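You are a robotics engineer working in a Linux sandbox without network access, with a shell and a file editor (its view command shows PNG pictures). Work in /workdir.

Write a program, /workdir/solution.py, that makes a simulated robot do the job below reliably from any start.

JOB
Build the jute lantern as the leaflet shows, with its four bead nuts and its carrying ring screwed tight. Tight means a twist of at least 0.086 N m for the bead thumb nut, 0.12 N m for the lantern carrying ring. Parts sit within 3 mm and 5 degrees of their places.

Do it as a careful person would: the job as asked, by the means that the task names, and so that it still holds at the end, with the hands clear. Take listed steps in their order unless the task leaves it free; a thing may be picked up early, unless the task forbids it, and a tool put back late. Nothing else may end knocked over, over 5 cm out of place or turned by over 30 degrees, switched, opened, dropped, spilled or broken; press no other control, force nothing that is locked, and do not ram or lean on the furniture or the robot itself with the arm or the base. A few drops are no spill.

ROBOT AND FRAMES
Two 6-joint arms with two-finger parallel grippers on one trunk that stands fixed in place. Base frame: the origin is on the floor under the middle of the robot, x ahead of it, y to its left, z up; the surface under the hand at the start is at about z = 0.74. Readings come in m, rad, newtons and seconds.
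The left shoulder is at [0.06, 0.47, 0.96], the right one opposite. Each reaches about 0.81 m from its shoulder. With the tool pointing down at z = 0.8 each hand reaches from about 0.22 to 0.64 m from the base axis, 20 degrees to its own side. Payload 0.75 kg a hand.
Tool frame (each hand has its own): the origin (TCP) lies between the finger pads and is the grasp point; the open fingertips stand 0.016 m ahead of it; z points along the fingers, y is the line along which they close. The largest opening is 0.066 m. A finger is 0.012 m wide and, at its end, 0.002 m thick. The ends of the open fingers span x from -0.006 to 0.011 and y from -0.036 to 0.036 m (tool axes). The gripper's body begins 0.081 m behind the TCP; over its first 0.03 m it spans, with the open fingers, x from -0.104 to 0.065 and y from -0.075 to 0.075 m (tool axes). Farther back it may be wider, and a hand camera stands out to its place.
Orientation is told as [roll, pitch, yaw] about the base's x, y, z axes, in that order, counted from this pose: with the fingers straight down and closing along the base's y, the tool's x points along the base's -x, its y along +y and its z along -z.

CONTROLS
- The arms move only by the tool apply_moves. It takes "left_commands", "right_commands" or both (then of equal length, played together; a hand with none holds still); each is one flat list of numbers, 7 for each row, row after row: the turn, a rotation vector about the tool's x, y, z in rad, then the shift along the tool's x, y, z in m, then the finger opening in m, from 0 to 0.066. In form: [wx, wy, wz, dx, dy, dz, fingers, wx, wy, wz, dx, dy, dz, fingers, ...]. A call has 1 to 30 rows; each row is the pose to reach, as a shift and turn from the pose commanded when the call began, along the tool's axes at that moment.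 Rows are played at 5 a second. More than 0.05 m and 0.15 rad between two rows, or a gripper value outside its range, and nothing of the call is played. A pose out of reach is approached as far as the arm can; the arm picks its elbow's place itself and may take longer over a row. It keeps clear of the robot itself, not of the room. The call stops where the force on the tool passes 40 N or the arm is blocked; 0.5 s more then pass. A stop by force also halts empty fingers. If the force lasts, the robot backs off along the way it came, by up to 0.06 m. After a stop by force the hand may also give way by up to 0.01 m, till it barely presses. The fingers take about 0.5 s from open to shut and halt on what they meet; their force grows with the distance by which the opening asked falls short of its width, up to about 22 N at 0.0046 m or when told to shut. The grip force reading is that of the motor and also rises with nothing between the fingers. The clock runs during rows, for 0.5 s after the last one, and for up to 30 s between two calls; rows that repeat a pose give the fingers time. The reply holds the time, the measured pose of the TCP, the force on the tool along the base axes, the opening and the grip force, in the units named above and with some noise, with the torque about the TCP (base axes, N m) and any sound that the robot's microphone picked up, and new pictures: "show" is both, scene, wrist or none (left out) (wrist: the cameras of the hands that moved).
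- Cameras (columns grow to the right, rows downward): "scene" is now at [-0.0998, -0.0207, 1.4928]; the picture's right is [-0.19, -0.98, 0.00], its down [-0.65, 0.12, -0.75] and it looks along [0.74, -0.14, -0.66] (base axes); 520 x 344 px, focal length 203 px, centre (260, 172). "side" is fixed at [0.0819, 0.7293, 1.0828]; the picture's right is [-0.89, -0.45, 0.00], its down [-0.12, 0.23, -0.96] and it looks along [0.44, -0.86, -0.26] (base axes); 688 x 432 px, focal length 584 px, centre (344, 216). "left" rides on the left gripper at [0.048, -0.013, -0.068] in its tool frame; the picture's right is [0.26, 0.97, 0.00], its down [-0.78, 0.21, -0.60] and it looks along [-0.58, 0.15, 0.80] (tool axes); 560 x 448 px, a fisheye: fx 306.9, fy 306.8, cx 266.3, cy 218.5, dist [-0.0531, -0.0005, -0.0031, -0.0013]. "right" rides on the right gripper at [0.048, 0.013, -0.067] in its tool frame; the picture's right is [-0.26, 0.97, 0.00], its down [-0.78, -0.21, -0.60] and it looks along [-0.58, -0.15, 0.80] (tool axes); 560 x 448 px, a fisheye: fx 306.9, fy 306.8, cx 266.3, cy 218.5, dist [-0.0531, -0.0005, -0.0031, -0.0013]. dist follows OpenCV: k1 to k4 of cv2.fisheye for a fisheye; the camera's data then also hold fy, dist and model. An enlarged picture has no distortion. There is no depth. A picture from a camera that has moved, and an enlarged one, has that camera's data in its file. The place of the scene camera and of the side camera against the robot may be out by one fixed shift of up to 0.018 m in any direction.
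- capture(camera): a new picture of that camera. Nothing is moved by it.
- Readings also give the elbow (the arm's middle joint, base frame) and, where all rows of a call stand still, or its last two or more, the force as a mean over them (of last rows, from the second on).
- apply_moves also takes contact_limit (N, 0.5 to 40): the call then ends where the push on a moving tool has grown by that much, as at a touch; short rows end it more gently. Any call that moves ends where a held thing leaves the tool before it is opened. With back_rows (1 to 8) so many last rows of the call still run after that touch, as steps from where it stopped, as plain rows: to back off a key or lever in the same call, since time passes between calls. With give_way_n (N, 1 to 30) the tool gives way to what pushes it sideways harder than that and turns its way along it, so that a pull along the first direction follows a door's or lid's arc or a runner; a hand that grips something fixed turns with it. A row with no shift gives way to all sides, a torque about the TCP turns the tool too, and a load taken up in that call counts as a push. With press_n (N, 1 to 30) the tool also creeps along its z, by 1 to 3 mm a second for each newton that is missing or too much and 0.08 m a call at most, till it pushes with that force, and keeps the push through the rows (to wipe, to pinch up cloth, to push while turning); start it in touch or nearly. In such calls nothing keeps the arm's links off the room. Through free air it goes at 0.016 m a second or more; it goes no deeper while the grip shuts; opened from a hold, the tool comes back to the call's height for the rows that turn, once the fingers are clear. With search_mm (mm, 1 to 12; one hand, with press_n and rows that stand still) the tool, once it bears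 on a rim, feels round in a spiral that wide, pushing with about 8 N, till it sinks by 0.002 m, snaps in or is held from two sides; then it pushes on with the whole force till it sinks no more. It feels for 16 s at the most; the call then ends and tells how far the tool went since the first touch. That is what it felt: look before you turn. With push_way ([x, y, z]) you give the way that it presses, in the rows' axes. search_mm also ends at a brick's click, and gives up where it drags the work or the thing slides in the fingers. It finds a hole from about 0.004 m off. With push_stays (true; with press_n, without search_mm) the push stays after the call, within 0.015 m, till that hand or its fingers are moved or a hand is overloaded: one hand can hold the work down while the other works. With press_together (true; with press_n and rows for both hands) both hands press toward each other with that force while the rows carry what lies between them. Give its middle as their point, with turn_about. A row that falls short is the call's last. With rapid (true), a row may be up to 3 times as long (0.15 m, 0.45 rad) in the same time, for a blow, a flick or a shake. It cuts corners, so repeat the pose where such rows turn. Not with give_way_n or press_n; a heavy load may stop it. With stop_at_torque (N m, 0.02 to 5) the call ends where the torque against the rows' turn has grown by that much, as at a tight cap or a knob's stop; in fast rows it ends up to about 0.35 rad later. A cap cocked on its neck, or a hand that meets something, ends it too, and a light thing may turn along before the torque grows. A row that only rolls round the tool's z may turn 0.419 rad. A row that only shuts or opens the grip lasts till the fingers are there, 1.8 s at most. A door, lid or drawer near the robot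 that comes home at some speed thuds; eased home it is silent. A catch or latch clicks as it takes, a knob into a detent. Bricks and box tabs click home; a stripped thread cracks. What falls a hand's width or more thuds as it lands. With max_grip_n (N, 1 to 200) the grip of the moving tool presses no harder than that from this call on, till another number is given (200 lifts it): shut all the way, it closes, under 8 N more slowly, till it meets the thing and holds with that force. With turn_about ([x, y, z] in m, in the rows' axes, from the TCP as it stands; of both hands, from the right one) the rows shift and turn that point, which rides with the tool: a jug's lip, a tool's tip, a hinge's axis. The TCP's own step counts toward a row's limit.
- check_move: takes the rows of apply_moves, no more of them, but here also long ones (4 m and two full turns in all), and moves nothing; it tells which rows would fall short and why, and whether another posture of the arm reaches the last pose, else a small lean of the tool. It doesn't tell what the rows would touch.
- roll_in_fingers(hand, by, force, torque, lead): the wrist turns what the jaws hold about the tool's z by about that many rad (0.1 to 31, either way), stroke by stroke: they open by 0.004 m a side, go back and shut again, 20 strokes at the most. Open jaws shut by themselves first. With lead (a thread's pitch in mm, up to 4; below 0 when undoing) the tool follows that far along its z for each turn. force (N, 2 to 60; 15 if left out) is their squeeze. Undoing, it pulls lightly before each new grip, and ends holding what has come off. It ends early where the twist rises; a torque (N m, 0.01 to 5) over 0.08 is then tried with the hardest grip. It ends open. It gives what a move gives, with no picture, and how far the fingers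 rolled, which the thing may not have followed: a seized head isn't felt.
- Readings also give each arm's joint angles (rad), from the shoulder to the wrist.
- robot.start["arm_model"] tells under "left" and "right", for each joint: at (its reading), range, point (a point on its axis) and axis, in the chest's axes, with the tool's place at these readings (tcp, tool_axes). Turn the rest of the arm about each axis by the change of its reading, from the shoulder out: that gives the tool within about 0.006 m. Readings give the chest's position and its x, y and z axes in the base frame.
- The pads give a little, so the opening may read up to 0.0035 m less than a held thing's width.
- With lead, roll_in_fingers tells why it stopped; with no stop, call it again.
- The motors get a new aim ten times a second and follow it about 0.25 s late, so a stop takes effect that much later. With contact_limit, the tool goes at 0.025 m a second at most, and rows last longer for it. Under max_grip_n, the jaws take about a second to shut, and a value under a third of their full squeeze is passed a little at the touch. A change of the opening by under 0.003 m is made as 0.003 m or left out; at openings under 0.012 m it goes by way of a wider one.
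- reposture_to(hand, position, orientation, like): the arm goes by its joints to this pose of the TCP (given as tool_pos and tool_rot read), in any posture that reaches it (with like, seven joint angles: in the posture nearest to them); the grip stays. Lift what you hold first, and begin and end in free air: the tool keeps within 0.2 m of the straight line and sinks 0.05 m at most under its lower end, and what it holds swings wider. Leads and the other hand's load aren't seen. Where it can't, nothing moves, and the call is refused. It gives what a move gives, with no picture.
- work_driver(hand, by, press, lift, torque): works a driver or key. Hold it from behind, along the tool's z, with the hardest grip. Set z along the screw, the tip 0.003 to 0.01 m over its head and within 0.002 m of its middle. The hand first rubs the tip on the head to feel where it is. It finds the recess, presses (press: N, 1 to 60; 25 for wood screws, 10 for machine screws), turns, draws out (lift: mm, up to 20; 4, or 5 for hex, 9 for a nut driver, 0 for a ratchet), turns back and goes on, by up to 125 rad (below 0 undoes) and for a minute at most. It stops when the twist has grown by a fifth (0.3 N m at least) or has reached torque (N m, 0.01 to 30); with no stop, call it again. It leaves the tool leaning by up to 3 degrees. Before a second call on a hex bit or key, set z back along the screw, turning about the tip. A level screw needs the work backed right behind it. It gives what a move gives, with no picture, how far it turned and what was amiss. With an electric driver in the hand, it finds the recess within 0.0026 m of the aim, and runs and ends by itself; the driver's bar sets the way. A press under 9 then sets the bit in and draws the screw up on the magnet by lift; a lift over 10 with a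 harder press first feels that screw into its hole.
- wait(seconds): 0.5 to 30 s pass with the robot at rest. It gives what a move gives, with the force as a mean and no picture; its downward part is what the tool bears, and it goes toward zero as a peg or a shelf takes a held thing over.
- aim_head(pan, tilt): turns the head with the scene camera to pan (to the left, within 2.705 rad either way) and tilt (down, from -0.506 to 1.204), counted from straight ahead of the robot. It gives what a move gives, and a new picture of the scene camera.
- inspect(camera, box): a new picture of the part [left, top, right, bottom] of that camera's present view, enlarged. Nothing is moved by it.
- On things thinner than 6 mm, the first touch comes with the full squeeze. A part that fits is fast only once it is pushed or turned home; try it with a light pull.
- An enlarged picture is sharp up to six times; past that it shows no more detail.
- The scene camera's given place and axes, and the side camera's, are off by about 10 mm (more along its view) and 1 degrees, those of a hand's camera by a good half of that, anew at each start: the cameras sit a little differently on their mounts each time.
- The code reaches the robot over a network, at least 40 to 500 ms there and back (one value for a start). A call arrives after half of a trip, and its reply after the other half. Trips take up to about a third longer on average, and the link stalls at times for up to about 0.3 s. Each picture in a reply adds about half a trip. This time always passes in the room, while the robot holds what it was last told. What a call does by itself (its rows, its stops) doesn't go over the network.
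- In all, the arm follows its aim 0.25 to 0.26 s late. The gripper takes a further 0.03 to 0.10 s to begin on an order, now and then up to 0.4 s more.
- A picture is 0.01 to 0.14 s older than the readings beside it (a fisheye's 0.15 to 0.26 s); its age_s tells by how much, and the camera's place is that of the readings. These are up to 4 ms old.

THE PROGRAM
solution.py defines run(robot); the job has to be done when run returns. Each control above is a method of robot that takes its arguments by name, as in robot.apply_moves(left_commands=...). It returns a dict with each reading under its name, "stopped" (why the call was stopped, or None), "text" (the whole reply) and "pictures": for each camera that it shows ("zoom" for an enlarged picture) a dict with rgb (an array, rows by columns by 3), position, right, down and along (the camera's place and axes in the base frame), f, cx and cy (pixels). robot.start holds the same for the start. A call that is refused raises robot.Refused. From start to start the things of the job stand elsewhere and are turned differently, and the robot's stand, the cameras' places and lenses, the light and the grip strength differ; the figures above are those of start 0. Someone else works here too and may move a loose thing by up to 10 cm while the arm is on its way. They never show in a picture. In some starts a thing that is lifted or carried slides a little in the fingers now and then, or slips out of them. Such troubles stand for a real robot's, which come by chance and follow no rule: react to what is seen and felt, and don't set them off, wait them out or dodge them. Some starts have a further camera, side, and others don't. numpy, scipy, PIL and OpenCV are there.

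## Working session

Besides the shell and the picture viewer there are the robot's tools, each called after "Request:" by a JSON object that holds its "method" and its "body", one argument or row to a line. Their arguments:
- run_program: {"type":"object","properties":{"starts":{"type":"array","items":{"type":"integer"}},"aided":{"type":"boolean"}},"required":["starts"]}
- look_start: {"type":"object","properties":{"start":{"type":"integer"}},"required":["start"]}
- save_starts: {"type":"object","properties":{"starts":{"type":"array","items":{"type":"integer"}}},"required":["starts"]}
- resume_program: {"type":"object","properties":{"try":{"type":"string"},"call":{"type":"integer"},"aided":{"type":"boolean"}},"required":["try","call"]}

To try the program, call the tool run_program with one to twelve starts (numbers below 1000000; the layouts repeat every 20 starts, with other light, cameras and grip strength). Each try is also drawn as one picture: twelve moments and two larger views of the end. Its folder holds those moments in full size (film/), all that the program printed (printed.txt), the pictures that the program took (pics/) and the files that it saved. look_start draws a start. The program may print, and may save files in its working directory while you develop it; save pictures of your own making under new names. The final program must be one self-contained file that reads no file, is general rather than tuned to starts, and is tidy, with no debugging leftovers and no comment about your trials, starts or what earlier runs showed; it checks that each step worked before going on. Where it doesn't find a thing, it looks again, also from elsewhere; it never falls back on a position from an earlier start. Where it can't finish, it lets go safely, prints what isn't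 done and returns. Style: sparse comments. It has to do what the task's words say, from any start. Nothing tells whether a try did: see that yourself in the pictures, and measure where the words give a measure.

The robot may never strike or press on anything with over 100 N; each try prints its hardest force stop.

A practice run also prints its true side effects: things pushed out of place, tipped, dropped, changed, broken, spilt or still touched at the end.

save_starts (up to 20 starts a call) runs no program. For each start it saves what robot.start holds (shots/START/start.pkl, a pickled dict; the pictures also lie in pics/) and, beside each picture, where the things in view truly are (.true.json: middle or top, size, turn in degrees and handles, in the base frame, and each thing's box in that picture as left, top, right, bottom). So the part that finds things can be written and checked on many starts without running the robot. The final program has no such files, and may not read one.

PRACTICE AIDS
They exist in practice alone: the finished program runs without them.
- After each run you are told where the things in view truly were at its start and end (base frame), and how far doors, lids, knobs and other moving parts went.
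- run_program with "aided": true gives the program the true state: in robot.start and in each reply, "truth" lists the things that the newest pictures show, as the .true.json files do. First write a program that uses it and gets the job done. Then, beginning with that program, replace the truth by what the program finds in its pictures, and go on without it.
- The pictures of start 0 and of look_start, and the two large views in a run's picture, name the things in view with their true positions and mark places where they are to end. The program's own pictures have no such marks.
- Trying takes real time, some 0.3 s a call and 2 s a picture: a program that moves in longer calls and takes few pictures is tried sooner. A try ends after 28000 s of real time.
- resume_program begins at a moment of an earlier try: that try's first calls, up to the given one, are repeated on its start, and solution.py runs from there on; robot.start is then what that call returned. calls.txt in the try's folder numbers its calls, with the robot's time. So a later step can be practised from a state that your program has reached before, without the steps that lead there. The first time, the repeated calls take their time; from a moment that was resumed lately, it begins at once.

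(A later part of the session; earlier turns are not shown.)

```bash
cd /workdir && cat src/a_geom.py src/b_shapes.py
```

```text
"""Builds the jute lantern: finds the kit, plans tilted grasps, and seats each part under the cameras."""
import itertools

import cv2
import numpy as np
from scipy.sparse.csgraph import dijkstra
from scipy.spatial import ConvexHull
from scipy.spatial.transform import Rotation

MM = 1e-3
DEG = np.pi / 180
UP = np.array([0.0, 0.0, 1.0])
EYE = np.eye(3)
norm = np.linalg.norm


class Trouble(Exception):
    """A step did not work out."""


# ---------------------------------------------------------------- geometry

def vec(*values):
    return np.array(values, float)


def unit(v):
    return v / np.maximum(norm(v, axis=-1, keepdims=True), 1e-12)


def wrap(angle, period=2 * np.pi):
    return (angle + period / 2) % period - period / 2


def axis_turn(angle, i, j):
    angle = np.asarray(angle, float)
    R = np.zeros(angle.shape + (3, 3))
    R[..., 3 - i - j, 3 - i - j] = 1
    R[..., i, i] = R[..., j, j] = np.cos(angle)
    R[..., j, i] = np.sin(angle)
    R[..., i, j] = -R[..., j, i]
    return R


def rot_x(angle):
    return axis_turn(angle, 1, 2)


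def rot_y(angle):
    return axis_turn(angle, 2, 0)


def rot_z(angle):
    return axis_turn(angle, 0, 1)


def turn(w):
    return Rotation.from_rotvec(w).as_matrix()


def turn_vector(R):
    return Rotation.from_matrix(R.reshape(-1, 3, 3)).as_rotvec().reshape(R.shape[:-1])


def shortest_turn(a, b):
    axis = np.cross(a, b)
    if norm(axis) < 1e-9:
        return EYE if a @ b > 0 else turn(np.pi * unit(np.cross(a, [0.3, 0.5, 0.8])))
    return turn(unit(axis) * np.arctan2(norm(axis), a @ b))


def frame(R=EYE, p=(0.0, 0.0, 0.0)):
    R, p = np.asarray(R, float), np.asarray(p, float)
    T = np.zeros(np.broadcast_shapes(R.shape[:-2], p.shape[:-1]) + (4, 4))
    T[..., :3, :3] = R
    T[..., :3, 3] = p
    T[..., 3, 3] = 1
    return T


def at(x, y, z, yaw=0.0):
    return frame(rot_z(yaw), (x, y, z))


def inv(T):
    R = np.swapaxes(T[..., :3, :3], -1, -2)
    return frame(R, -(R @ T[..., :3, 3:])[..., 0])


def carry(T, points):
    return points @ np.swapaxes(T[..., :3, :3], -1, -2) + (T[..., None, :3, 3] if np.ndim(points) > 1 else T[:3, 3])


def shifted(T, step):
    return frame(T[..., :3, :3], T[..., :3, 3] + step)


def nudged(T, twist):
    return frame(turn(twist[:3]) @ T[:3, :3], T[:3, 3] + twist[3:])


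def twist_between(A, B):
    return np.concatenate([turn_vector(B[..., :3, :3] @ np.swapaxes(A[..., :3, :3], -1, -2)), (B - A)[..., :3, 3]], -1)


def between(A, B, shares):
    twist = np.outer(shares, twist_between(A, B))
    return frame(turn(twist[:, :3]) @ A[:3, :3], A[:3, 3] + twist[:, 3:])


def turned_about(T, R, point):
    return frame(R, point - R @ point) @ T


def spread(lean, yaw, side, height):
    return np.diag(vec(lean * DEG, lean * DEG, yaw * DEG, side * MM, side * MM, height * MM) ** 2)


def lean_of(T):
    return float(np.arccos(np.clip(T[2, 2], -1, 1)))


def yaw_of(T):
    return float(np.arctan2(T[1, 0] - T[0, 1], T[0, 0] + T[1, 1]))


def circle(n, phase=0.0):
    a = (np.arange(n) + phase) * 2 * np.pi / n
    return np.c_[np.cos(a), np.sin(a), np.zeros(n)]


# ---------------------------------------------------------------- shapes (given in mm)

# Log brightness, red-green and yellow-blue of each surface, and how far its hue may stray.
COLOURS = dict(unknown=(0, 0, 0, 9), mat=(-0.45, -0.5, -0.27, 0.22), table=(-0.4, 0.29, 0.29, 0.18),
               wood=(0.1, 0.14, 0.4, 0.2), burnt=(-0.9, 0.2, 0.35, 0.3), walnut=(-0.7, 0.26, 0.18, 0.22),
               hollow=(-1.5, 0.15, 0.12, 0.3), pocket=(-0.3, 0.16, 0.46, 0.22), paper=(0.0, 0.03, 0.2, 0.45),
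               jute=(-0.05, 0.16, 0.27, 0.22), red=(-0.6, 0.95, 0.5, 0.4), brass=(-0.3, 0.1, 0.7, 0.5),
               wax=(0.4, 0.02, 0.08, 0.2), steel=(0, 0, 0, 9), robot=(-1.3, 0.0, 0.0, 0.2))
PAINT = {name: i for i, name in enumerate(COLOURS)}
PALETTE = np.array(list(COLOURS.values()), float)


def packed(low, high, radius):
    """Spheres (x, y, z, r) that line a box."""
    inset = np.minimum(0.7 * radius, (vec(*high) - low) / 2)
    axes = [np.linspace(a, b, int(np.ceil((b - a) / (1.3 * radius))) + 1) for a, b in zip(low + inset, high - inset)]
    return vec(*[(*p, radius) for p in itertools.product(*axes) if any(x in (a[0], a[-1]) for x, a in zip(p, axes))])


class Shape:
    """Convex solids, for hiding and for clearance, and the outline samples that pictures are matched to."""

    def __init__(self, step=1.5):
        self.step = step
        self.solids, self.rows, self.bead, self.rim_only = [], [], None, False

    def solid(self, corners, paint, side=None, hard=True):
        corners = np.array(corners, float) * MM
        planes = np.unique(ConvexHull(corners).equations.round(7), axis=0)
        paints = np.where(np.abs(planes[:, 2]) < 0.3, PAINT[side or paint], PAINT[paint])
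        middle = (corners.min(0) + corners.max(0)) / 2
        self.solids.append((planes, paints, middle, norm(corners - middle, axis=1).max(), hard, corners))

    def block(self, low, high, paint, side=None, edges=True, hard=True, R=EYE):
        corners = np.array(list(itertools.product(*zip(low, high))), float) @ R.T
        self.solid(corners, paint, side, hard)
        for i, j in itertools.combinations(range(8), 2):
            if edges and i ^ j in (1, 2, 4):
                self.line(corners[i], corners[j])

    def drum(self, radius, low, high, paint, centre=(0, 0), top=None, sides=20, hard=True, side=None):
        ring = circle(sides) * (1 + 1 / np.cos(np.pi / sides)) / 2
        self.solid(np.r_[ring * radius + [*centre, low], ring * (top or radius) + [*centre, high]], paint, side, hard)

    def samples(self, points, tangents, length, radius, weight):
        for r in ([radius, -radius] if radius else [0]):
            n = len(points)
            self.rows.append(np.c_[points * MM, tangents, np.full((n, 3), [length * MM, r * MM, weight])])

    def line(self, a, b, radius=0.0, weight=1.0, trim=0.8):
        a, b = vec(*a), vec(*b)
        length = norm(b - a)
        n = max(int(length / self.step + 0.013), 2)
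        t = (trim + (np.arange(n)[:, None] + 0.5) / n * (length - 2 * trim)) / length
        self.samples(a + (b - a) * t, np.tile((b - a) / length, (n, 1)), length / n, radius, weight)

    def loop(self, corners, z, **kw):
        for a, b in zip(corners, corners[1:] + corners[:1]):
            self.line((*a, z), (*b, z), **kw)

    def square(self, half, z, centre=(0, 0), **kw):
        self.loop([(centre[0] + i * half, centre[1] + j * half) for i, j in ((1, 1), (-1, 1), (-1, -1), (1, -1))], z, **kw)

    def round(self, radius, centre, tube=0.0, weight=1.0, R=EYE):
        n = max(int(2 * np.pi * radius / self.step), 16)
        ring = circle(n)
        self.samples(ring * radius @ R.T + centre, np.cross(UP, ring) @ R.T, 2 * np.pi * radius / n, tube, weight)

    def finish(self):
        self.rows = np.concatenate(self.rows) if self.rows else np.zeros((0, 9))
        self.rank = np.arange(len(self.rows)) * 0.618034 % 1
        self.corners = np.concatenate([s[5] for s in self.solids])
        self.middle = (self.corners.min(0) + self.corners.max(0)) / 2
        self.radius = norm(self.corners - self.middle, axis=1).max()
        self.spheres = packed(self.corners.min(0) / MM, self.corners.max(0) / MM, max(self.radius / MM / 8, 5)) * MM
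        return self

    def outline(self, eye):
        """Points, tangents, lengths, weights and ranks of the edges as seen from eye (the shape's own axes)."""
        points, tangents, radius = self.rows[:, :3].copy(), self.rows[:, 3:6], self.rows[:, 7:8]
        ray = eye - points
        ray -= tangents * np.sum(ray * tangents, 1, keepdims=True)
        sine = np.minimum(np.abs(radius) / np.maximum(norm(ray, axis=1, keepdims=True), 1e-6), 1)
        points += unit(ray) * sine * np.abs(radius) + np.cross(tangents, unit(ray)) * np.sqrt(1 - sine ** 2) * radius
        out = [points, tangents, self.rows[:, 6], self.rows[:, 8], self.rank]
        if self.rim_only:
            planes = self.solids[0][0]
            touches = np.abs(points @ planes[:, :3].T + planes[:, 3]) < 0.02 * MM
            facing = planes[:, :3] @ eye + planes[:, 3] > 0
            out[3] = out[3] * (np.any(touches & facing, 1) & np.any(touches & ~facing, 1))
        if self.bead:
            view = unit(eye)
            ring = circle(48) @ shortest_turn(UP, view).T
            sine = min(9 * MM / norm(eye), 1)
            extra = [self.bead(ring * np.sqrt(1 - sine ** 2) + view * sine) * MM, np.cross(view, ring),
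                     np.full(48, 1.3 * MM), np.ones(48), np.arange(48) * 0.618034 % 1]
            out = [np.concatenate(pair) for pair in zip(out, extra)]
        return out


CORNERS = [(1, 1), (-1, 1), (-1, -1), (1, -1)]
DIM = dict(rod=46.0, rod_r=2.35, rod_top=141.0, thread=122.0, base=61.8, deck=18.0, pocket=10.3, recess=25.6,
           cr_out=72.0, cr_in=63.0, cr_h=10.0, cr_l=39.0, cr_m=8.0, mat_x0=-190.0, mat_x1=129.0, mat_y=389.5, mat_t=9.0,
           st_x0=-20.0, st_x1=80.0, st_y=335.0, st_l=48.0, st_w=11.1, st_h=16.0,
           post=10.0, post_h=106.0, groove=3.0, groove_in=5.7, bore=2.9,
           pan_w=39.5, pan_t=2.5, pan_h=98.0, pan_f=8.8, plate=61.9, plate_t=8.0, window=31.6, hole=3.0,
           roof=65.6, eave=30.0, eave_lo=26.3, peak=13.5, peak_z=55.5, band0=55.5, band1=49.0, knob=15.0, knob_z=67.0,
           stud=2.9, stud_z=77.0, plug=31.0,
           sock=25.0, sock_in=21.0, sock_h=18.0, sock_floor=3.0, wax=19.0, wax_h=39.0,
           bead=10.4, bead_h=7.5, bead_n=3.5, bead_hole=2.5, ring=15.0, ring_t=4.0, ring_z=30.0, hub=11.0, hub_h=13.0)


def make_bench(d):
    s = Shape(step=4)
    s.block((-230, -600, -40), (330, 600, -d['mat_t']), 'table', edges=False)
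    s.block((d['mat_x0'], -d['mat_y'], -d['mat_t']), (d['mat_x1'], d['mat_y'], 0), 'mat', edges=False)
    outline = [(d['mat_x0'], -d['mat_y']), (d['mat_x1'], -d['mat_y']), (d['mat_x1'], d['mat_y']), (d['mat_x0'], d['mat_y'])]
    s.loop(outline, 0, weight=0.7)
    s.step = 2
    for x in (d['st_x0'], d['st_x1']):
        for y in (-d['st_y'], d['st_y']):
            s.block((x - d['st_w'], y - d['st_l'], 0), (x + d['st_w'], y + d['st_l'], d['st_h']), 'wood', edges=False)
            for z in (0, d['st_h']):
                s.loop([(x + i * d['st_w'], y + j * d['st_l']) for i, j in CORNERS], z, trim=3)
    s.step = 1.5
    for k in range(4):
        for low, high in ((-d['cr_m'], d['cr_m']), (d['cr_l'], d['cr_out']), (-d['cr_out'], -d['cr_l'])):
            s.block((d['cr_in'], low, 0), (d['cr_out'], high, d['cr_h']), 'wood', R=rot_z(k * np.pi / 2))
    return s.finish()


def make_base(d):
    s = Shape()
    half, deck, w = d['base'], d['deck'], d['pocket']
    s.block((-half, -half, 0), (half, half, deck), 'wood', 'burnt', edges=False)
    s.square(half, deck, trim=5)
    s.square(half, 0, trim=5, weight=0.5)
    s.drum(d['recess'], deck - 1, deck + 0.02, 'pocket', hard=False)
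    s.round(d['recess'], (0, 0, deck))
    for x, y in np.array(CORNERS) * d['rod']:
        s.block((x - w, y - w, deck - 1), (x + w, y + w, deck + 0.02), 'pocket', edges=False, hard=False)
        s.square(w, deck, (x, y))
        s.drum(d['rod_r'], deck, d['rod_top'], 'steel', (x, y), sides=10)
        s.line((x, y, deck), (x, y, d['thread']), d['rod_r'], weight=0.5)
        s.line((x, y, d['thread']), (x, y, d['rod_top']), d['rod_r'])
        s.round(2.0, (x, y, d['rod_top'] - 0.5))
    return s.finish()


def make_post(d):
    """Grooves face its +x and +y."""
    s = Shape()
    w, h, g, deep = d['post'], d['post_h'], d['groove'], d['groove_in']
    s.block((-w, -w, 0), (w, w, h), 'walnut', edges=False)
    s.block((deep, -g, -0.02), (w + 0.02, g, h + 0.02), 'hollow', edges=False, hard=False)
    s.block((-g, deep, -0.02), (g, w + 0.02, h + 0.02), 'hollow', edges=False, hard=False)
    s.drum(d['bore'], -0.02, h + 0.02, 'hollow', sides=12, hard=False)
    section = [(-w, -w), (w, -w), (w, -g), (deep, -g), (deep, g), (w, g), (w, w), (g, w), (g, deep), (-g, deep), (-g, w), (-w, w)]
    for z in (0, h):
        s.loop(section, z, weight=1.5, trim=0.5)
        s.round(d['bore'], (0, 0, z))
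    for x, y in section:
        if max(abs(x), abs(y)) == w:
            s.line((x, y, 0), (x, y, h), weight=1.0 if abs(x) == abs(y) else 0.5)
    return s.finish()


def make_panel(d):
    """Stands on its origin and faces along x."""
    s = Shape()
    t, w, h, f = d['pan_t'], d['pan_w'], d['pan_h'], d['pan_f']
    s.block((-t, -w, 0), (t, w, h), 'wood')
    s.block((-t - 0.02, f - w, f), (t + 0.02, w - f, h - f), 'paper', edges=False, hard=False)
    for x in (-t, t):
        field = [(x, f - w, f), (x, w - f, f), (x, w - f, h - f), (x, f - w, h - f)]
        for a, b in zip(field, field[1:] + field[:1]):
            s.line(a, b, weight=0.4)
    return s.finish()


def make_plate(d):
    s = Shape()
    w, t, gap = d['plate'], d['plate_t'], d['window']
    for k, (i, j) in enumerate(CORNERS):
        s.block((gap, -w, 0), (w, w, t), 'wood', 'burnt', edges=False, R=rot_z(k * np.pi / 2))
        s.drum(d['hole'], -0.02, t + 0.02, 'hollow', (i * d['rod'], j * d['rod']), sides=12, hard=False)
        for z in (0, t):
            s.round(d['hole'], (i * d['rod'], j * d['rod'], z))
    for z in (0, t):
        s.square(w, z, trim=5)
        s.square(gap, z)
    return s.finish()


def make_roof(d):
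    s = Shape()

    def level(half):
        z = d['eave'] + (d['peak_z'] - d['eave']) * (d['roof'] - half) / (d['roof'] - d['peak'])
        return [(i * half, j * half, z) for i, j in CORNERS]

    s.solid(level(d['roof']) + level(d['peak']) + [(x, y, d['eave_lo']) for x, y, _ in level(d['roof'])], 'jute')
    s.solid([(x, y, z + 0.05) for x, y, z in level(d['band0']) + level(d['band1'])], 'red', hard=False)
    s.block((-d['plug'], -d['plug'], 0), (d['plug'], d['plug'], d['eave_lo']), 'unknown', edges=False)
    s.square(d['roof'], d['eave'], trim=3)
    s.square(d['roof'], d['eave_lo'], trim=3, weight=0.6)
    for half in (d['band0'], d['band1']):
        s.square(half, level(half)[0][2], trim=3, weight=0.6)
    s.drum(d['knob'], d['peak_z'], d['knob_z'], 'walnut')
    s.line((0, 0, d['peak_z']), (0, 0, d['knob_z']), d['knob'], weight=1.5)
    s.round(d['knob'], (0, 0, d['knob_z']), weight=1.5)
    s.round(d['knob'], (0, 0, d['peak_z']))
    s.drum(d['stud'], d['knob_z'], d['stud_z'], 'brass', sides=12)
    s.line((0, 0, d['knob_z']), (0, 0, d['stud_z']), d['stud'], weight=1.5)
    return s.finish()


def make_socket(d):
    s = Shape()
    s.drum(d['sock'], 0, d['sock_h'], 'brass', sides=28, side='steel', hard=False)
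    s.drum(d['sock_in'], 0.1, d['sock_floor'], 'steel', sides=12)
    spokes = circle(16)
    for k in range(16):
        s.solid([spokes[j] * r + UP * z for j in (k - 1, k) for r in (d['sock_in'] + 0.2, d['sock'] - 0.2)
                 for z in (0.1, d['sock_h'] - 0.1)], 'steel')
    s.drum(d['sock_in'], 1, d['sock_h'] + 0.02, 'steel', sides=28, hard=False)
    s.line((0, 0, 0), (0, 0, d['sock_h']), d['sock'])
    for radius, z in ((d['sock'], 0), (d['sock'], d['sock_h']), (d['sock_in'], d['sock_h'])):
        s.round(radius, (0, 0, z))
    return s.finish()


def make_candle(d):
    s = Shape()
    s.drum(d['wax'], 0, d['wax_h'], 'wax', sides=24)
    s.drum(3.5, d['wax_h'], 57, 'brass', top=1.5, sides=8)
    s.line((0, 0, 0), (0, 0, d['wax_h']), d['wax'])
    for z in (0, d['wax_h']):
        s.round(d['wax'], (0, 0, z))
    return s.finish()


def make_nut(d):
    """Its origin is its middle."""
    s = Shape(step=1)
    axes, power = vec(d['bead'], d['bead_h']), d['bead_n'] / (d['bead_n'] - 1)

    def farthest(ways):
        scaled = np.c_[norm(ways[:, :2], axis=1), np.abs(ways[:, 2])] * axes
        r, z = (axes * (scaled / norm(scaled, power, axis=1, keepdims=True)) ** (power - 1)).T
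        return np.c_[unit(ways[:, :2]) * r[:, None], z * np.sign(ways[:, 2])]

    s.bead = farthest
    s.solid(s.bead(np.concatenate([circle(12, k / 2) * np.cos(a) + UP * np.sin(a)
                                   for k, a in enumerate(np.linspace(-1.45, 1.45, 7))])), 'red')
    s.drum(d['bead_hole'], -d['bead_h'], d['bead_h'], 'hollow', sides=10, hard=False)
    for z in (-d['bead_h'], d['bead_h']):
        s.round(d['bead_hole'], (0, 0, z), weight=1.5)
    return s.finish()


def make_ring(d):
    """Stands on its hub; the loop lies in its x-z plane."""
    s = Shape()
    s.drum(d['hub'], 0, d['hub_h'], 'walnut')
    s.line((0, 0, 0), (0, 0, d['hub_h']), d['hub'], weight=1.5)
    for z in (0, d['hub_h']):
        s.round(d['hub'], (0, 0, z), weight=1.5)
    R, centre = rot_x(np.pi / 2), vec(0, 0, d['ring_z'])
    s.round(d['ring'], centre, d['ring_t'], weight=0.7, R=R)
    spokes, section = circle(12) @ R.T, circle(6) * d['ring_t'] * 1.08
    rims = [centre + np.outer(d['ring'] + section[:, 0], spoke) + np.outer(section[:, 1], R[:, 2]) for spoke in spokes]
    for k in range(12):
        s.solid(np.r_[rims[k - 1], rims[k]], 'jute')
    return s.finish()



MAKERS = dict(bench=make_bench, base=make_base, socket=make_socket, candle=make_candle, post=make_post,
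              panel=make_panel, plate=make_plate, nut=make_nut, roof=make_roof, ring=make_ring)


def make_leaflet():
    """The room behind the mat where the leaflet leans."""
    s = Shape()
    s.solid([(x, y, z) for y in (-290, 290) for x, z in ((138, -9), (400, -9), (400, 230), (215, 230))], 'unknown')
    return s.finish()


FINGER_BOXES = [((-27, 5, -58), (27, 28, -34)), ((-20, 5, -73), (20, 28, -58))]


def palm_boxes(side):
    return [((-22, -75, -97), (22, 75, -70), 9), ((-40, -25, -125), (22, 25, -97), 11),
            ((22, side * 14.5 - 11, -100), (65, side * 14.5 + 11, -80), 8), ((44, side * 14.5 - 10, -80), (64, side * 14.5 + 10, -66), 6),
            ((-107, -24, -129), (-40, 24, -81), 14), ((-28, -28, -220), (28, 28, -125), 22)]


def finger_section(back, side):
    x0, x1, y0, y1 = -1.05 - 0.347 * back, 8.8 + 0.204 * back, 0.095 * back, 1.6 + 0.436 * back
    return vec(*[(x, side * y, 16 - back) for x, y in ((x0, y0), (x1, y0), (x1, y1), (x0, y1))])


def make_finger(side):
    """Its origin is where the tool point lies when the fingers are shut."""
    s = Shape()
    s.rim_only = True
    tip = finger_section(0, side)
    s.solid(np.r_[tip, finger_section(50, side)], 'robot')
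    for k in range(4):
        s.line(tip[k], finger_section(36, side)[k], trim=0.01)
        s.line(tip[k], tip[k - 1], trim=0.2)
    for low, high in FINGER_BOXES:
        s.block(vec(*low) * [1, side, 1], vec(*high) * [1, side, 1], 'robot', edges=False)
    return s.finish()


def make_blocks(boxes):
    s = Shape()
    for low, high, *_ in boxes:
        s.block(low, high, 'robot', edges=False)
    return s.finish()


def hand_spheres(side):
    """Rows of x, y, z, radius and how the sphere follows the opening."""
    rows = [np.insert(packed(*box) + [0, 0, 0, 2], 4, 0, 1) for box in palm_boxes(side)]
    for way in (1, -1):
        for back in (0, 2.5, 5, 8, 11, 14, 18, 22, 26, 31, 37, 43, 50):
            corners = finger_section(back, way)
            points = np.r_[corners, (corners[[0, 2]] + corners[[1, 3]]) / 2]
            rows.append(np.c_[points, np.full((6, 2), [0.02 * back, way * 500])])
        rows += [np.insert(packed(*box, 8) * [1, way, 1, 1], 4, way * 500, 1) for box in FINGER_BOXES]
    return np.concatenate(rows) * MM


def clearance(spheres, things, cap):
    """For each set of spheres, its least distance from the things, up to cap."""
    x, y, z, r = np.ascontiguousarray(spheres.reshape(-1, 4).T)
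    gaps, reach = np.full(len(x), cap), r + cap
    bottom = z - reach
    for thing in things:
        corners = carry(thing.T, thing.shape.corners)
        low, high = corners.min(0), corners.max(0)
        some = np.flatnonzero(bottom < high[2])
        for k, values in ((1, y), (0, x)):
            some = some[np.abs(values[some] - (low[k] + high[k]) / 2) < (high[k] - low[k]) / 2 + reach[some]]
        if not len(some):
            continue
        local = (np.c_[x[some], y[some], z[some]] - thing.p) @ thing.T[:3, :3]
        for planes, _, middle, radius, hard, _ in thing.shape.solids:
            if hard:
                few = np.flatnonzero(np.sum((local - middle) ** 2, 1) < (radius + reach[some]) ** 2)
                outside = (planes[:, :3] @ local[few].T + planes[:, 3:]).max(0) - r[some[few]]
                gaps[some[few]] = np.minimum(gaps[some[few]], outside)
    return gaps.reshape(spheres.shape[:-1]).min(-1)
```

```bash
cd /workdir && cat src/c_vision.py src/d_arm.py
```

```text
# ---------------------------------------------------------------- matching shapes to pictures

class Body:
    """A thing or a camera: its pose in the kit's frame and how unsure that is."""

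    def __init__(self, name, T, shape=None, cov=None):
        self.name, self.T, self.shape, self.cov = name, T, shape, cov

    @property
    def p(self):
        return self.T[:3, 3]


def given_pose(picture):
    u, _, v = np.linalg.svd(np.c_[picture['right'], picture['down'], picture['along']])
    return frame(u @ v, picture['position'])


class Lens:
    def __init__(self, picture):
        self.f = vec(picture['f'], picture.get('fy', picture['f']))
        self.centre = vec(picture['cx'], picture['cy']) - 0.5
        self.dist = np.array(picture['dist'], float) if picture.get('model') == 'fisheye' else None
        self.size = vec(*picture['rgb'].shape[1::-1])

    def bend(self, angle):
        return angle * (1 + sum(k * angle ** (2 * i + 2) for i, k in enumerate(self.dist)))

    def project(self, local):
        if self.dist is None:
            return local[:, :2] / np.maximum(local[:, 2:], 1e-4) * self.f + self.centre
        angle = np.minimum(np.arctan2(norm(local[:, :2], axis=1), local[:, 2]), 1.45)
        return unit(local[:, :2]) * self.bend(angle)[:, None] * self.f + self.centre

    def rays(self, pixels):
        flat = (pixels - self.centre) / self.f
        if self.dist is None:
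            return unit(np.c_[flat, np.ones(len(flat))])
        angles = np.linspace(0, 1.45, 600)
        angle = np.interp(norm(flat, axis=1), self.bend(angles), angles)[:, None]
        return np.c_[unit(flat) * np.sin(angle), np.cos(angle)]

    def shows(self, pixels, margin=3):
        inside = np.all((pixels > margin) & (pixels < self.size - 1 - margin), axis=1)
        return inside if self.dist is None else inside & (norm((pixels - self.centre) / self.f, axis=1) < 0.96)


def tones(rgb):
    r, g, b = np.moveaxis(np.log((rgb.astype(np.float32) + 10) / 180), -1, 0)
    return np.stack([(r + g + b) / 3, r - g, (r + g) / 2 - b], -1)


class View:
    def __init__(self, picture, camera):
        self.camera, self.lens, self.rgb = camera, Lens(picture), picture['rgb']
        self.levels = {}

    def level(self, k):
        if k not in self.levels:
            self.levels = {k: cv2.GaussianBlur(self.rgb.astype(np.float32), (0, 0), 0.6 * k)}
        return self.levels[k]

    def project(self, points):
        return self.lens.project(carry(inv(self.camera.T), np.atleast_2d(points)))

    def rays(self, pixels):
        return self.lens.rays(np.atleast_2d(pixels)) @ self.camera.T[:3, :3].T

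    def on_level(self, pixels, z):
        rays = self.rays(pixels)
        return self.camera.p + rays * ((z - self.camera.p[2]) / np.minimum(rays[:, 2], -1e-3))[:, None]


def cast(eye, rays, things):
    """For each ray: distance, index of the thing hit, paint and upward part of the normal."""
    n = len(rays)
    depth, owner, paint, rise = np.full(n, 9.0), np.full(n, -1), np.zeros(n, int), np.zeros(n)

    def near(origin, ways, middle, radius):
        gap = middle - origin
        rest = gap @ gap - radius ** 2
        return np.flatnonzero(ways @ gap > np.sqrt(rest)) if rest > 0 else np.arange(len(ways))

    for k, thing in enumerate(things):
        shape, R = thing.shape, thing.T[:3, :3]
        some = near(eye, rays, R @ shape.middle + thing.p, shape.radius)
        if not len(some):
            continue
        origin, ways = (eye - thing.p) @ R, rays[some] @ R
        for planes, paints, middle, radius, _, _ in shape.solids:
            few = near(origin, ways, middle, radius)
            if not len(few):
                continue
            slope = ways[few] @ planes[:, :3].T
            t = -(planes[:, :3] @ origin + planes[:, 3]) / np.where(slope == 0, 1e-12, slope)
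            entering = np.where(slope < 0, t, -np.inf)
            face, enter = entering.argmax(1), entering.max(1)
            hit = (enter > 0) & (enter < np.where(slope >= 0, t, np.inf).min(1)) & (enter < depth[some[few]])
            i, face = some[few[hit]], face[hit]
            depth[i], owner[i], paint[i], rise[i] = enter[hit], k, paints[face], planes[face, :3] @ R[2]
    return depth, owner, paint, rise


def visible_edges(view, things, wanted, spacing):
    """Outline samples of the wanted things that this view shows, with the surfaces on their two sides."""
    eye, parts = view.camera.p, []
    for k, thing in enumerate(things):
        if thing in wanted:
            points, tangents, *rest = thing.shape.outline(carry(inv(thing.T), eye))
            parts.append([carry(thing.T, points), tangents @ thing.T[:3, :3].T, *rest, np.full(len(points), k)])
    X, tangent, length, weight, rank, owner = (np.concatenate(p) for p in zip(*parts))
    index = np.concatenate([np.arange(len(p[0])) for p in parts])
    uv = view.project(X)
    along = (view.project(X + tangent * 1e-5) - uv) / 1e-5
    distance = norm(X - eye, axis=1)
    keep = np.flatnonzero(view.lens.shows(uv) & (weight > 0) & (rank * spacing < norm(along, axis=1) * length)
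                          & ((X - eye) @ view.camera.T[:3, 2] > 0.2 * distance))
    X, uv, weight, owner, index, distance = X[keep], uv[keep], weight[keep], owner[keep], index[keep], distance[keep]
    normal = unit(along[keep]) @ vec([0, 1], [-1, 0])
    grain = distance / view.lens.f[0]
    aside = normal * np.maximum(0.8, 0.45 * MM / grain)[:, None]
    depth, hit, paint, rise = (a.reshape(2, -1) for a in cast(eye, view.rays(np.r_[uv - aside, uv + aside]), things))
    slack = 3.5 * MM + 4 * grain
    own = hit == owner
    seen = np.any(own & (np.abs(depth - distance) < 2 * slack), 0) & np.all(depth > distance - np.where(own, 2, 1) * slack, 0)
    seen &= np.any(depth > distance - 0.3 * MM - grain, 0) | ((depth[0] + depth[1]) / 2 > distance - slack / 3)
    flat = np.all(own, 0) & (paint[0] == paint[1]) & (np.abs(rise[0] - rise[1]) < 0.02) & (rise[0] > 0.7)
    seen &= ~flat | (np.abs(depth[0] - depth[1]) > slack)
    X, uv, normal = X[seen], uv[seen], normal[seen]
    pull = np.stack([np.sum((view.project(X + EYE[i] * 1e-5) - uv) * normal, 1) for i in range(3)], 1) / 1e-5
    return dict(X=X, uv=uv, normal=normal, pull=pull, weight=weight[seen], owner=owner[seen], index=index[seen],
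                paint=paint[:, seen], rise=rise[:, seen])


def hue_match(seen, paint):
    expected = PALETTE[paint][:, None]
    bleach = np.clip((seen[..., 0] - 0.05) / 0.3, 0, 1) + 0.6 * np.clip((-1.2 - seen[..., 0]) / 0.7, 0, 1)
    hue = expected[..., 1:3]
    share = np.sum(seen[..., 1:] * hue, -1) / np.maximum(np.sum(hue * hue, -1), 1e-6)
    miss = seen[..., 1:] - hue * np.clip(share, 0.85 * (1 - bleach), 1.3)[..., None]
    return np.exp(-0.5 * np.sum(miss * miss, -1) / expected[..., 3] ** 2)


def edge_candidates(view, edges, scale, reach, count=4):
    """The likeliest places of each edge along its normal (pixels), and their strengths."""
    steps = np.arange(-reach - 3, reach + 4) * scale
    normal = edges['normal']
    colour = 0
    for side in (-1.5, 0, 1.5):
        middle = edges['uv'] + normal[:, ::-1] * [side * scale, -side * scale]
        grid = (middle[:, None] + normal[:, None] * steps[:, None]).astype(np.float32)
        colour = colour + cv2.remap(view.level(scale), grid, None, cv2.INTER_LINEAR, borderMode=cv2.BORDER_REPLICATE) / 3
    profile = tones(colour)
    change = profile[:, 4:-2] - profile[:, 2:-4]
    size = norm(change * [1, 1.3, 1], axis=-1)
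    paint = edges['paint']
    shade = PALETTE[paint, 0] + 0.35 * edges['rise']
    known = np.all(PALETTE[paint, 3] < 1, 0)
    contrast = np.where(known, shade[1] - shade[0], 0)[:, None]
    doubt = np.where(change[..., 0] * contrast < 0, np.clip(np.abs(contrast) / 0.3 - 0.9, 0, 1), 0)
    hue = np.where(known[:, None], PALETTE[paint[1], 1:3] - PALETTE[paint[0], 1:3], 0)
    hue_step = np.sum(change[..., 1:] * unit(hue)[:, None], -1)
    by_hue = norm(hue, axis=1)[:, None] > 0.55
    size = np.where(by_hue, 1.3 * np.maximum(hue_step, 0) + 0.2 * size, size)
    trust = (0.04 + hue_match(profile[:, :-6], paint[0]) * hue_match(profile[:, 6:], paint[1])) * (1 - 0.85 * doubt * ~by_hue)
    before, centre, after = size[:, :-2], size[:, 1:-1], size[:, 2:]
    strength = np.where((centre > before) & (centre >= after), centre ** 2 / (centre ** 2 + 0.006) * trust[:, 1:-1], 0)
    strength *= 0.4 + 0.6 * centre / np.maximum(centre.max(1, keepdims=True), 1e-6)
    best = np.argsort(-strength, 1)[:, :count]
    rows = np.arange(len(best))[:, None]
    slope = colour[:, 2:] - colour[:, :-2]
    way = slope[rows, best + 3] / (colour[rows, best + 4] + 10) ** 2
    way = np.where(by_hue[..., None], (hue @ vec([1, -1, 0], [0.5, 0.5, -1]))[:, None] / (colour[rows, best + 4] + 10), way)
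    near = np.sum(slope[rows[..., None], best[..., None] + np.arange(1, 6)] * way[:, :, None], -1)
    top = 1 + near[..., 1:4].argmax(-1)
    before, centre, after = (np.take_along_axis(near, top[..., None] + k, -1)[..., 0] for k in (-1, 0, 1))
    place = steps[best + 2 + top] + scale * np.clip(0.5 * (after - before) / np.maximum(2 * centre - before - after, 1e-9), -0.5, 0.5)
    return place, strength[rows, best]


def settle(J, place, strength, weight, width, mean, root, starts):
    """Annealed soft matching in units of the prior, from several starts; returns the best step and its information."""
    A = (J @ root / width[:, None]).astype(np.float32)
    place = ((place - (J @ mean)[:, None]) / width[:, None]).astype(np.float32)
    strength, weight, size = strength.astype(np.float32), weight.astype(np.float32), A.shape[1]
    z, loose = starts
    z = z.astype(np.float32)
    pairs = (A[:, :, None] * A[:, None, :]).reshape(len(A), -1)
    for n, sigma in enumerate(np.r_[np.geomspace(max(loose, 1.0), 1.0, 7), 1.0, 1.0].astype(np.float32)):
        miss = place - (z @ A.T)[:, :, None]
        fitness = strength * np.exp(np.maximum(-0.5 * (miss / sigma) ** 2, -30))
        total = fitness.sum(2) + 0.12
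        score = np.log(total / 0.12) @ weight * 0.25 - 0.5 * np.sum(z * z, 1)
        if n in (4, 8):
            order = np.argsort(-score)[:6 if n == 4 else 1]
            z, miss, fitness, total = z[order], miss[order], fitness[order], total[order]
        share = weight / total * 0.25 / sigma ** 2
        H = ((fitness.sum(2) * share) @ pairs).reshape(-1, size, size).astype(float) + np.eye(size)
        z = z + np.linalg.solve(H, (((fitness * miss).sum(2) * share) @ A - z)[..., None])[..., 0].astype(np.float32)
    return z[0].astype(float), H[0], 1 - 0.12 / total[0]


def fit(views, things, free, wanted=None, starts=24, rounds=4, spacing=7.0):
    """Moves the free bodies so that the outlines of the wanted things fall on the pictures' edges.

    Returns, for each wanted thing, the share of its visible outline that was found and the number of its samples.
    """
    wanted = things if wanted is None else wanted
    prior = [body.T for body in free]
    size = 6 * len(free)
    root = np.zeros((size, size))
    for k, body in enumerate(free):
        values, axes = np.linalg.eigh(body.cov)
        root[6 * k:6 * k + 6, 6 * k:6 * k + 6] = axes * np.sqrt(np.maximum(values, 1e-14))
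    doubt, random, result = root, np.random.default_rng(0), {thing: (0.0, 0) for thing in wanted}
    for n in range(rounds):
        rows = []
        for view in views:
            edges = visible_edges(view, things, wanted, spacing * (1.5 if n == 0 and rounds > 2 else 1))
            if not len(edges['X']):
                continue
            J = np.zeros((len(edges['X']), size))
            for k, body in enumerate(free):
                sign = -np.ones(len(J)) if body is view.camera else (edges['owner'] == things.index(body) if body in things else 0)
                J[:, 6 * k:6 * k + 6] = np.c_[np.cross(edges['X'] - body.p, edges['pull']), edges['pull']] * np.reshape(sign, (-1, 1))
            unsure = np.percentile(norm(J @ doubt, axis=1), 75)
            scale = int(np.clip(round(unsure / 6), 1, 6))
            place, strength = edge_candidates(view, edges, scale, int(np.clip(2.8 * unsure / scale + 5, 6, 26)))
            grain = norm(edges['pull'], axis=1) * MM
            width = np.hypot(0.8 * scale, 0.2 * grain)
            rows.append((J, place, strength, edges['weight'], width, edges['owner'], np.full(len(J), unsure) / width))
            edges.update(place=place, strength=strength)
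            view.edges = edges
        if not rows:
            return result
        J, place, strength, weight, width, owner, loose = (np.concatenate(part) for part in zip(*rows))
        mean = np.concatenate([twist_between(body.T, T) for body, T in zip(free, prior)])
        loose = float(np.percentile(loose, 75))
        count = starts if n == 0 else max(starts // 4, 1) if loose > 2 else 1
        trial = random.normal(size=(count, size)) * 1.2
        trial[0] = 0
        z, H, found = settle(J, place, strength, weight, width, mean, root,
                             (np.linalg.solve(root, doubt @ trial.T - mean[:, None]).T, loose * (0.5 if count > 1 else 1)))
        step = mean + root @ z
        for k, body in enumerate(free):
            body.T = nudged(body.T, step[6 * k:6 * k + 6])
        values, axes = np.linalg.eigh(H)
        doubt = root @ axes * np.minimum(np.maximum(4 / np.sqrt(values), 0.3 ** (n + 1)), 1)
        result = {thing: (float(found[mine].mean()), int(mine.sum())) if mine.any() else (0.0, 0)
                  for thing in wanted for mine in [owner == things.index(thing)]}
        for view in views:
            view.step = step
        if loose < 2 and np.percentile(np.abs(J @ step) / width, 90) < 0.7:
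            break
    cov = root @ np.linalg.solve(H, root.T)
    for k, body in enumerate(free):
        body.cov = cov[6 * k:6 * k + 6, 6 * k:6 * k + 6]
    return result


# ---------------------------------------------------------------- the arms

SHOULDER, UPPER_ARM, FOREARM, TOOL = vec(0.06, -0.47, 0.96), vec(0.0597, 0, 0.3), 0.3, 0.1997
JOINT_LOW, JOINT_HIGH = vec(-2.6, -1.6, 0.42, -2.9, 0.15, -2.95), vec(2.6, 1.18, 2.9, 2.9, 2.12, 2.95)
LEVERS = vec(0.75, 0.75, 0.5, 0.25, 0.25, 0.2)
TOOL_DOWN = np.diag([-1.0, 1.0, -1.0])
OPEN = 0.066
# Spread of the joints' zero points, of the arm's footing and of the tool's seat, which the cameras then measure.
ARM_DOUBT = np.r_[vec(1, 1, 1, 2.5, 2.5, 2.5, 0.8, 0.8, 1.5) * DEG, [15 * MM] * 3, [0.5 * DEG] * 3, [1.2 * MM] * 3]


def pointing(heading, tilt, lean=0.0):
    """Tool axes with the fingers tilted from straight down toward the heading and closing across it."""
    return rot_z(heading) @ rot_x(lean) @ rot_y(np.pi - tilt)


def links(side, q):
    """Frames of the upper arm, the forearm and the tool in the robot's frame."""
    q = np.moveaxis(q, -1, 0)
    upper = frame(rot_z(side * q[0]) @ rot_y(q[1]), SHOULDER * [1, side, 1])
    fore = upper @ frame(rot_y(q[2]) @ rot_z(side * q[3]), UPPER_ARM)
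    R = rot_y(q[4]) @ rot_z(side * q[5])
    return upper, fore, fore @ frame(R, UP * FOREARM + R[..., 2] * TOOL)


def joints_at(side, T):
    x, y, z = np.moveaxis(T[..., :3, 3] - TOOL * T[..., :3, 2] - SHOULDER * [1, side, 1], -1, 0)
    upper, crook, heading = norm(UPPER_ARM), np.arctan2(UPPER_ARM[0], UPPER_ARM[2]), np.arctan2(y, x)
    bend = np.arccos(np.clip((x * x + y * y + z * z - upper ** 2 - FOREARM ** 2) / (2 * upper * FOREARM), -1, 1))
    rise = np.arctan2(np.hypot(x, y), z) - np.arctan2(FOREARM * np.sin(bend), upper + FOREARM * np.cos(bend))
    M = rot_y(-rise - bend) @ rot_z(-heading) @ T[..., :3, :3]
    return np.stack([side * heading, rise - crook, bend + crook, side * np.arctan2(M[..., 1, 2], M[..., 0, 2]),
                     np.arccos(np.clip(M[..., 2, 2], -1, 1)), side * np.arctan2(M[..., 2, 1], -M[..., 2, 0])], -1)


def leeway(q):
    """How far the joints are from their nearest limit; below zero where the pose is out of reach."""
    return np.minimum(q - JOINT_LOW, JOINT_HIGH - q).min(-1)


def resampled(path, step):
    """The joint path in rows no longer than step (metres at the hand)."""
    lengths = np.r_[0, np.cumsum(norm(np.diff(path, axis=0) * LEVERS, axis=1))]
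    marks = np.linspace(0, lengths[-1], int(lengths[-1] / step) + 2)
    return np.stack([np.interp(marks, lengths, column) for column in np.transpose(path)], 1)


class Eye:
    def __init__(self, robot, name):
        self.robot, self.name, self.lens = robot, name, Lens(robot.start['pictures'][name])

    def whole(self, camera):
        return View(self.robot.capture(camera=self.name)['pictures'][self.name], camera)

    def close_up(self, camera, point, radius):
        """An enlarged view round the point, if the camera has it in sight."""
        local, size = carry(inv(camera.T), point[None]), self.lens.size
        middle = self.lens.project(local)
        half = np.maximum(size / size.min() * radius * self.lens.f / norm(local), size / 12)
        if local[0, 2] < 0 or not self.lens.shows(middle)[0] or half[0] > 0.3 * size[0]:
            return []
        middle = np.clip(middle[0], half, size - half)
        reply = self.robot.inspect(camera=self.name, box=np.r_[middle - half, middle + half].tolist())
        return [View(reply['pictures']['zoom'], camera)]


class Head(Eye):
    def __init__(self, robot):
        super().__init__(robot, 'scene')
        self.pose = None

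    def camera(self):
        return Body(self.name, self.pose.T, cov=self.pose.cov + spread(0.005, 0.005, 0.05, 0.05))

    def saw(self, camera):
        self.pose = camera


class Arm(Eye):
    def __init__(self, robot, name):
        super().__init__(robot, name)
        self.side = 1 if name == 'right' else -1
        self.footing, self.errors, self.doubt, self.sights = frame(), np.zeros(18), np.diag(ARM_DOUBT ** 2), []
        self.base, self.seat, self.lag = frame(), frame(), np.zeros((3, 6))
        self.held, self.grip, self.gap = None, None, OPEN
        self.read(robot.start)
        self.command = self.q
        self.given_mount = inv(links(self.side, self.q)[2]) @ given_pose(robot.start['pictures'][name])
        self.mount = Body(name, self.given_mount, cov=spread(0.7, 0.7, 4.5, 6))
        self.spheres = hand_spheres(self.side)
        self.shapes = [make_finger(1), make_finger(-1), make_blocks(palm_boxes(self.side)),
                       make_blocks([((-30, -30, -25), (30, 30, 300))]), make_blocks([((-30, -35, 0), (85, 35, 330))])]

    def read(self, reply):
        R = Rotation.from_euler('xyz', reply[self.name + '_tool_rot']).as_matrix() @ TOOL_DOWN
        self.q = joints_at(self.side, frame(R, reply[self.name + '_tool_pos']))
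        self.opening = reply[self.name + '_finger_gap']
        if self.held:
            self.held.T = self.hand() @ self.grip

    def frames(self, q):
        upper, fore, tool = links(self.side, q + self.errors[:6])
        return self.base @ upper, self.base @ fore, self.base @ tool @ self.seat

    def hand(self, q=None):
        return self.frames(self.q if q is None else q)[2]

    def solve(self, T):
        return joints_at(self.side, inv(self.base) @ T @ inv(self.seat)) - self.errors[:6]

    def bodies(self, q=None, gap=None):
        upper, fore, hand = self.frames(self.q if q is None else q)
        half = (self.opening if gap is None else gap) / 2
        poses = [hand @ at(0, half, 0), hand @ at(0, -half, 0), hand, fore, upper]
        return [Body(self.name, T, shape) for T, shape in zip(poses, self.shapes)]

    def hull(self, q, gap, load=None):
        """Spheres that cover the forearm, the hand and its load at each of these joint angles."""
        _, fore, hand = self.frames(q)
        rows = self.spheres if load is None else np.r_[self.spheres, np.insert(load, 4, 0, 1)]
        points = carry(hand, rows[:, :3]) + (hand[:, :3, 1] * np.reshape(gap, (-1, 1)))[:, None] * rows[:, 4:]
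        points = np.concatenate([points, carry(fore, np.outer(np.linspace(0, FOREARM, 9), UP))], 1)
        return np.concatenate([points, np.broadcast_to(np.r_[rows[:, 3], [0.045] * 9][:, None], (*points.shape[:2], 1))], 2)

    def load(self):
        if self.held:
            return np.c_[carry(self.grip, self.held.shape.spheres[:, :3]), self.held.shape.spheres[:, 3]]

    def take(self, part):
        self.held, self.grip = part, inv(self.hand()) @ part.T

    def camera_at(self, errors, q):
        base, seat = nudged(frame(), errors[6:12]) @ self.footing, nudged(frame(), errors[12:])
        return base @ links(self.side, q + errors[:6])[2] @ seat @ self.mount.T

    def sensitivity(self, q):
        now = self.camera_at(self.errors, q)
        return now, np.stack([twist_between(now, self.camera_at(self.errors + step, q)) for step in np.eye(18) * 1e-5], -1) / 1e-5

    def camera(self):
        T, J = self.sensitivity(self.q)
        return Body(self.name, T, cov=J @ self.doubt @ J.T + spread(0.12, 0.12, 0.6, 0.6))

    def saw(self, camera):
        self.sights.append((self.q, camera.T, camera.cov))
        self.calibrate()

    def calibrate(self):
        """Fits the arm's errors to where its camera was seen to be, trusting recent and nearby sights most."""
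        if self.sights:
            q, seen, cov = (np.array(column) for column in zip(*self.sights[-60:]))
            remote = np.minimum(norm((q - q[-1]) * LEVERS, axis=1) / 0.1 + 0.15 * np.arange(len(q))[::-1], 1)
            weights = np.linalg.inv(2 * cov + spread(0.1, 0.1, 0.5, 0.5) * (0.01 + remote ** 2)[:, None, None])
            for _ in range(4):
                now, J = self.sensitivity(q)
                miss = twist_between(now, seen)
                W = weights / (1 + np.einsum('ni,nij,nj->n', miss, weights, miss) / 200)[:, None, None]
                self.doubt = np.linalg.inv(np.einsum('nia,nij,njb->ab', J, W, J) + np.diag(ARM_DOUBT ** -2))
                self.errors = self.errors + self.doubt @ (np.einsum('nia,nij,nj->a', J, W, miss) - self.errors / ARM_DOUBT ** 2)
        self.base, self.seat = nudged(frame(), self.errors[6:12]) @ self.footing, nudged(frame(), self.errors[12:])

    def trail(self, q, way):
        """By how much friction and weight keep each joint off its command when it moves this way (-1, 0 or 1)."""
        weight = 2.35e-3 * (6.8 * np.sin(q[1] + 0.2) + 4.05 * np.sin(q[1] + q[2]) + 0.3)
        middle = vec(-0.7e-3, 6.5e-3 + weight, 7e-3, 0, 1.5e-3, 0)
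        half = vec(2.7e-3, 3.5e-3 + abs(weight), 7e-3, 3e-3, 4.5e-3, 3e-3)
        low, high = middle - half + self.lag[1], middle + half + self.lag[-1]
        return (low + high) / 2 - way * (high - low) / 2

    def send(self, commands, gap):
        poses = links(self.side, np.r_[[self.command], commands])[2]
        steps = twist_between(poses[:-1], poses[1:])
        counts = np.maximum(norm(steps[:, :3], axis=1) / 0.145, norm(steps[:, 3:], axis=1) / 0.048).astype(int) + 1
        commands = np.concatenate([np.linspace(a, b, n + 1)[1:] for a, b, n in zip([self.command, *commands], commands, counts)])
        for first in range(0, len(commands), 30):
            some = commands[first:first + 30]
            poses = inv(links(self.side, self.command)[2]) @ links(self.side, some)[2]
            rows = np.c_[turn_vector(poses[:, :3, :3]), poses[:, :3, 3], np.full(len(some), gap)]
            reply = self.robot.apply_moves(**{self.name + '_commands': rows.ravel().tolist()})
            self.command, self.gap = some[-1], gap
            self.read(reply)
            if reply['stopped']:
                self.command = self.q - self.trail(self.q, np.zeros(6))
                raise Trouble(f'the {self.name} arm was stopped: {reply["stopped"]}')

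    def play(self, path, free=True, rest=0):
        """Runs through the joint path, commanding each joint ahead by what its friction holds it back."""
        steps = np.diff(np.r_[[self.q], path], axis=0)
        moving = np.abs(steps).sum(0) > vec(0.3, 0.3, 0.5, 1.5, 1.2, 1.5) * 1e-3
        ways = np.sign(steps) * moving
        commands = [q - self.trail(q, way) for q, way in zip(path, ways)]
        self.send(np.array([self.q - self.trail(self.q, 0.7 * ways[0])] + commands + commands[-1:] * rest), self.gap)
        if free:
            for j, way in enumerate(ways[-1].astype(int)):
                if way and np.all(ways[-3:, j] == way):
                    miss = np.clip(self.q[j] - path[-1][j], -6e-3, 6e-3)
                    self.lag[way, j] = np.clip(self.lag[way, j] + 0.3 * miss, -0.015, 0.015)

    def slide(self, goal, step=0.012, free=True, rest=0):
        """Moves the hand along a straight line."""
        start = self.hand()
        twist = twist_between(start, goal)
        count = int(max(norm(twist[3:]), 0.15 * norm(twist[:3])) / step) + 1
        path = self.solve(between(start, goal, np.arange(1, count + 1) / count))
        if leeway(path).min() < -0.08 or np.abs(np.diff(np.r_[[self.q], path], axis=0)).max() > 0.8:
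            raise Trouble(f'the {self.name} arm does not reach that far')
        self.play(path, free, rest)

    def set_gap(self, gap, rest=0):
        self.send(np.array([self.command] * (1 + rest)), float(np.clip(gap, 0, OPEN)))

    def sync(self, q):
        """Goes there by the joints, which also makes the commanded pose known."""
        T = links(self.side, q)[2]
        reply = self.robot.reposture_to(hand=self.name, position=T[:3, 3].tolist(), like=np.insert(q, 2, 0).tolist(),
                                        orientation=Rotation.from_matrix(T[:3, :3] @ TOOL_DOWN).as_euler('xyz').tolist())
        self.command = q
        self.read(reply)
```

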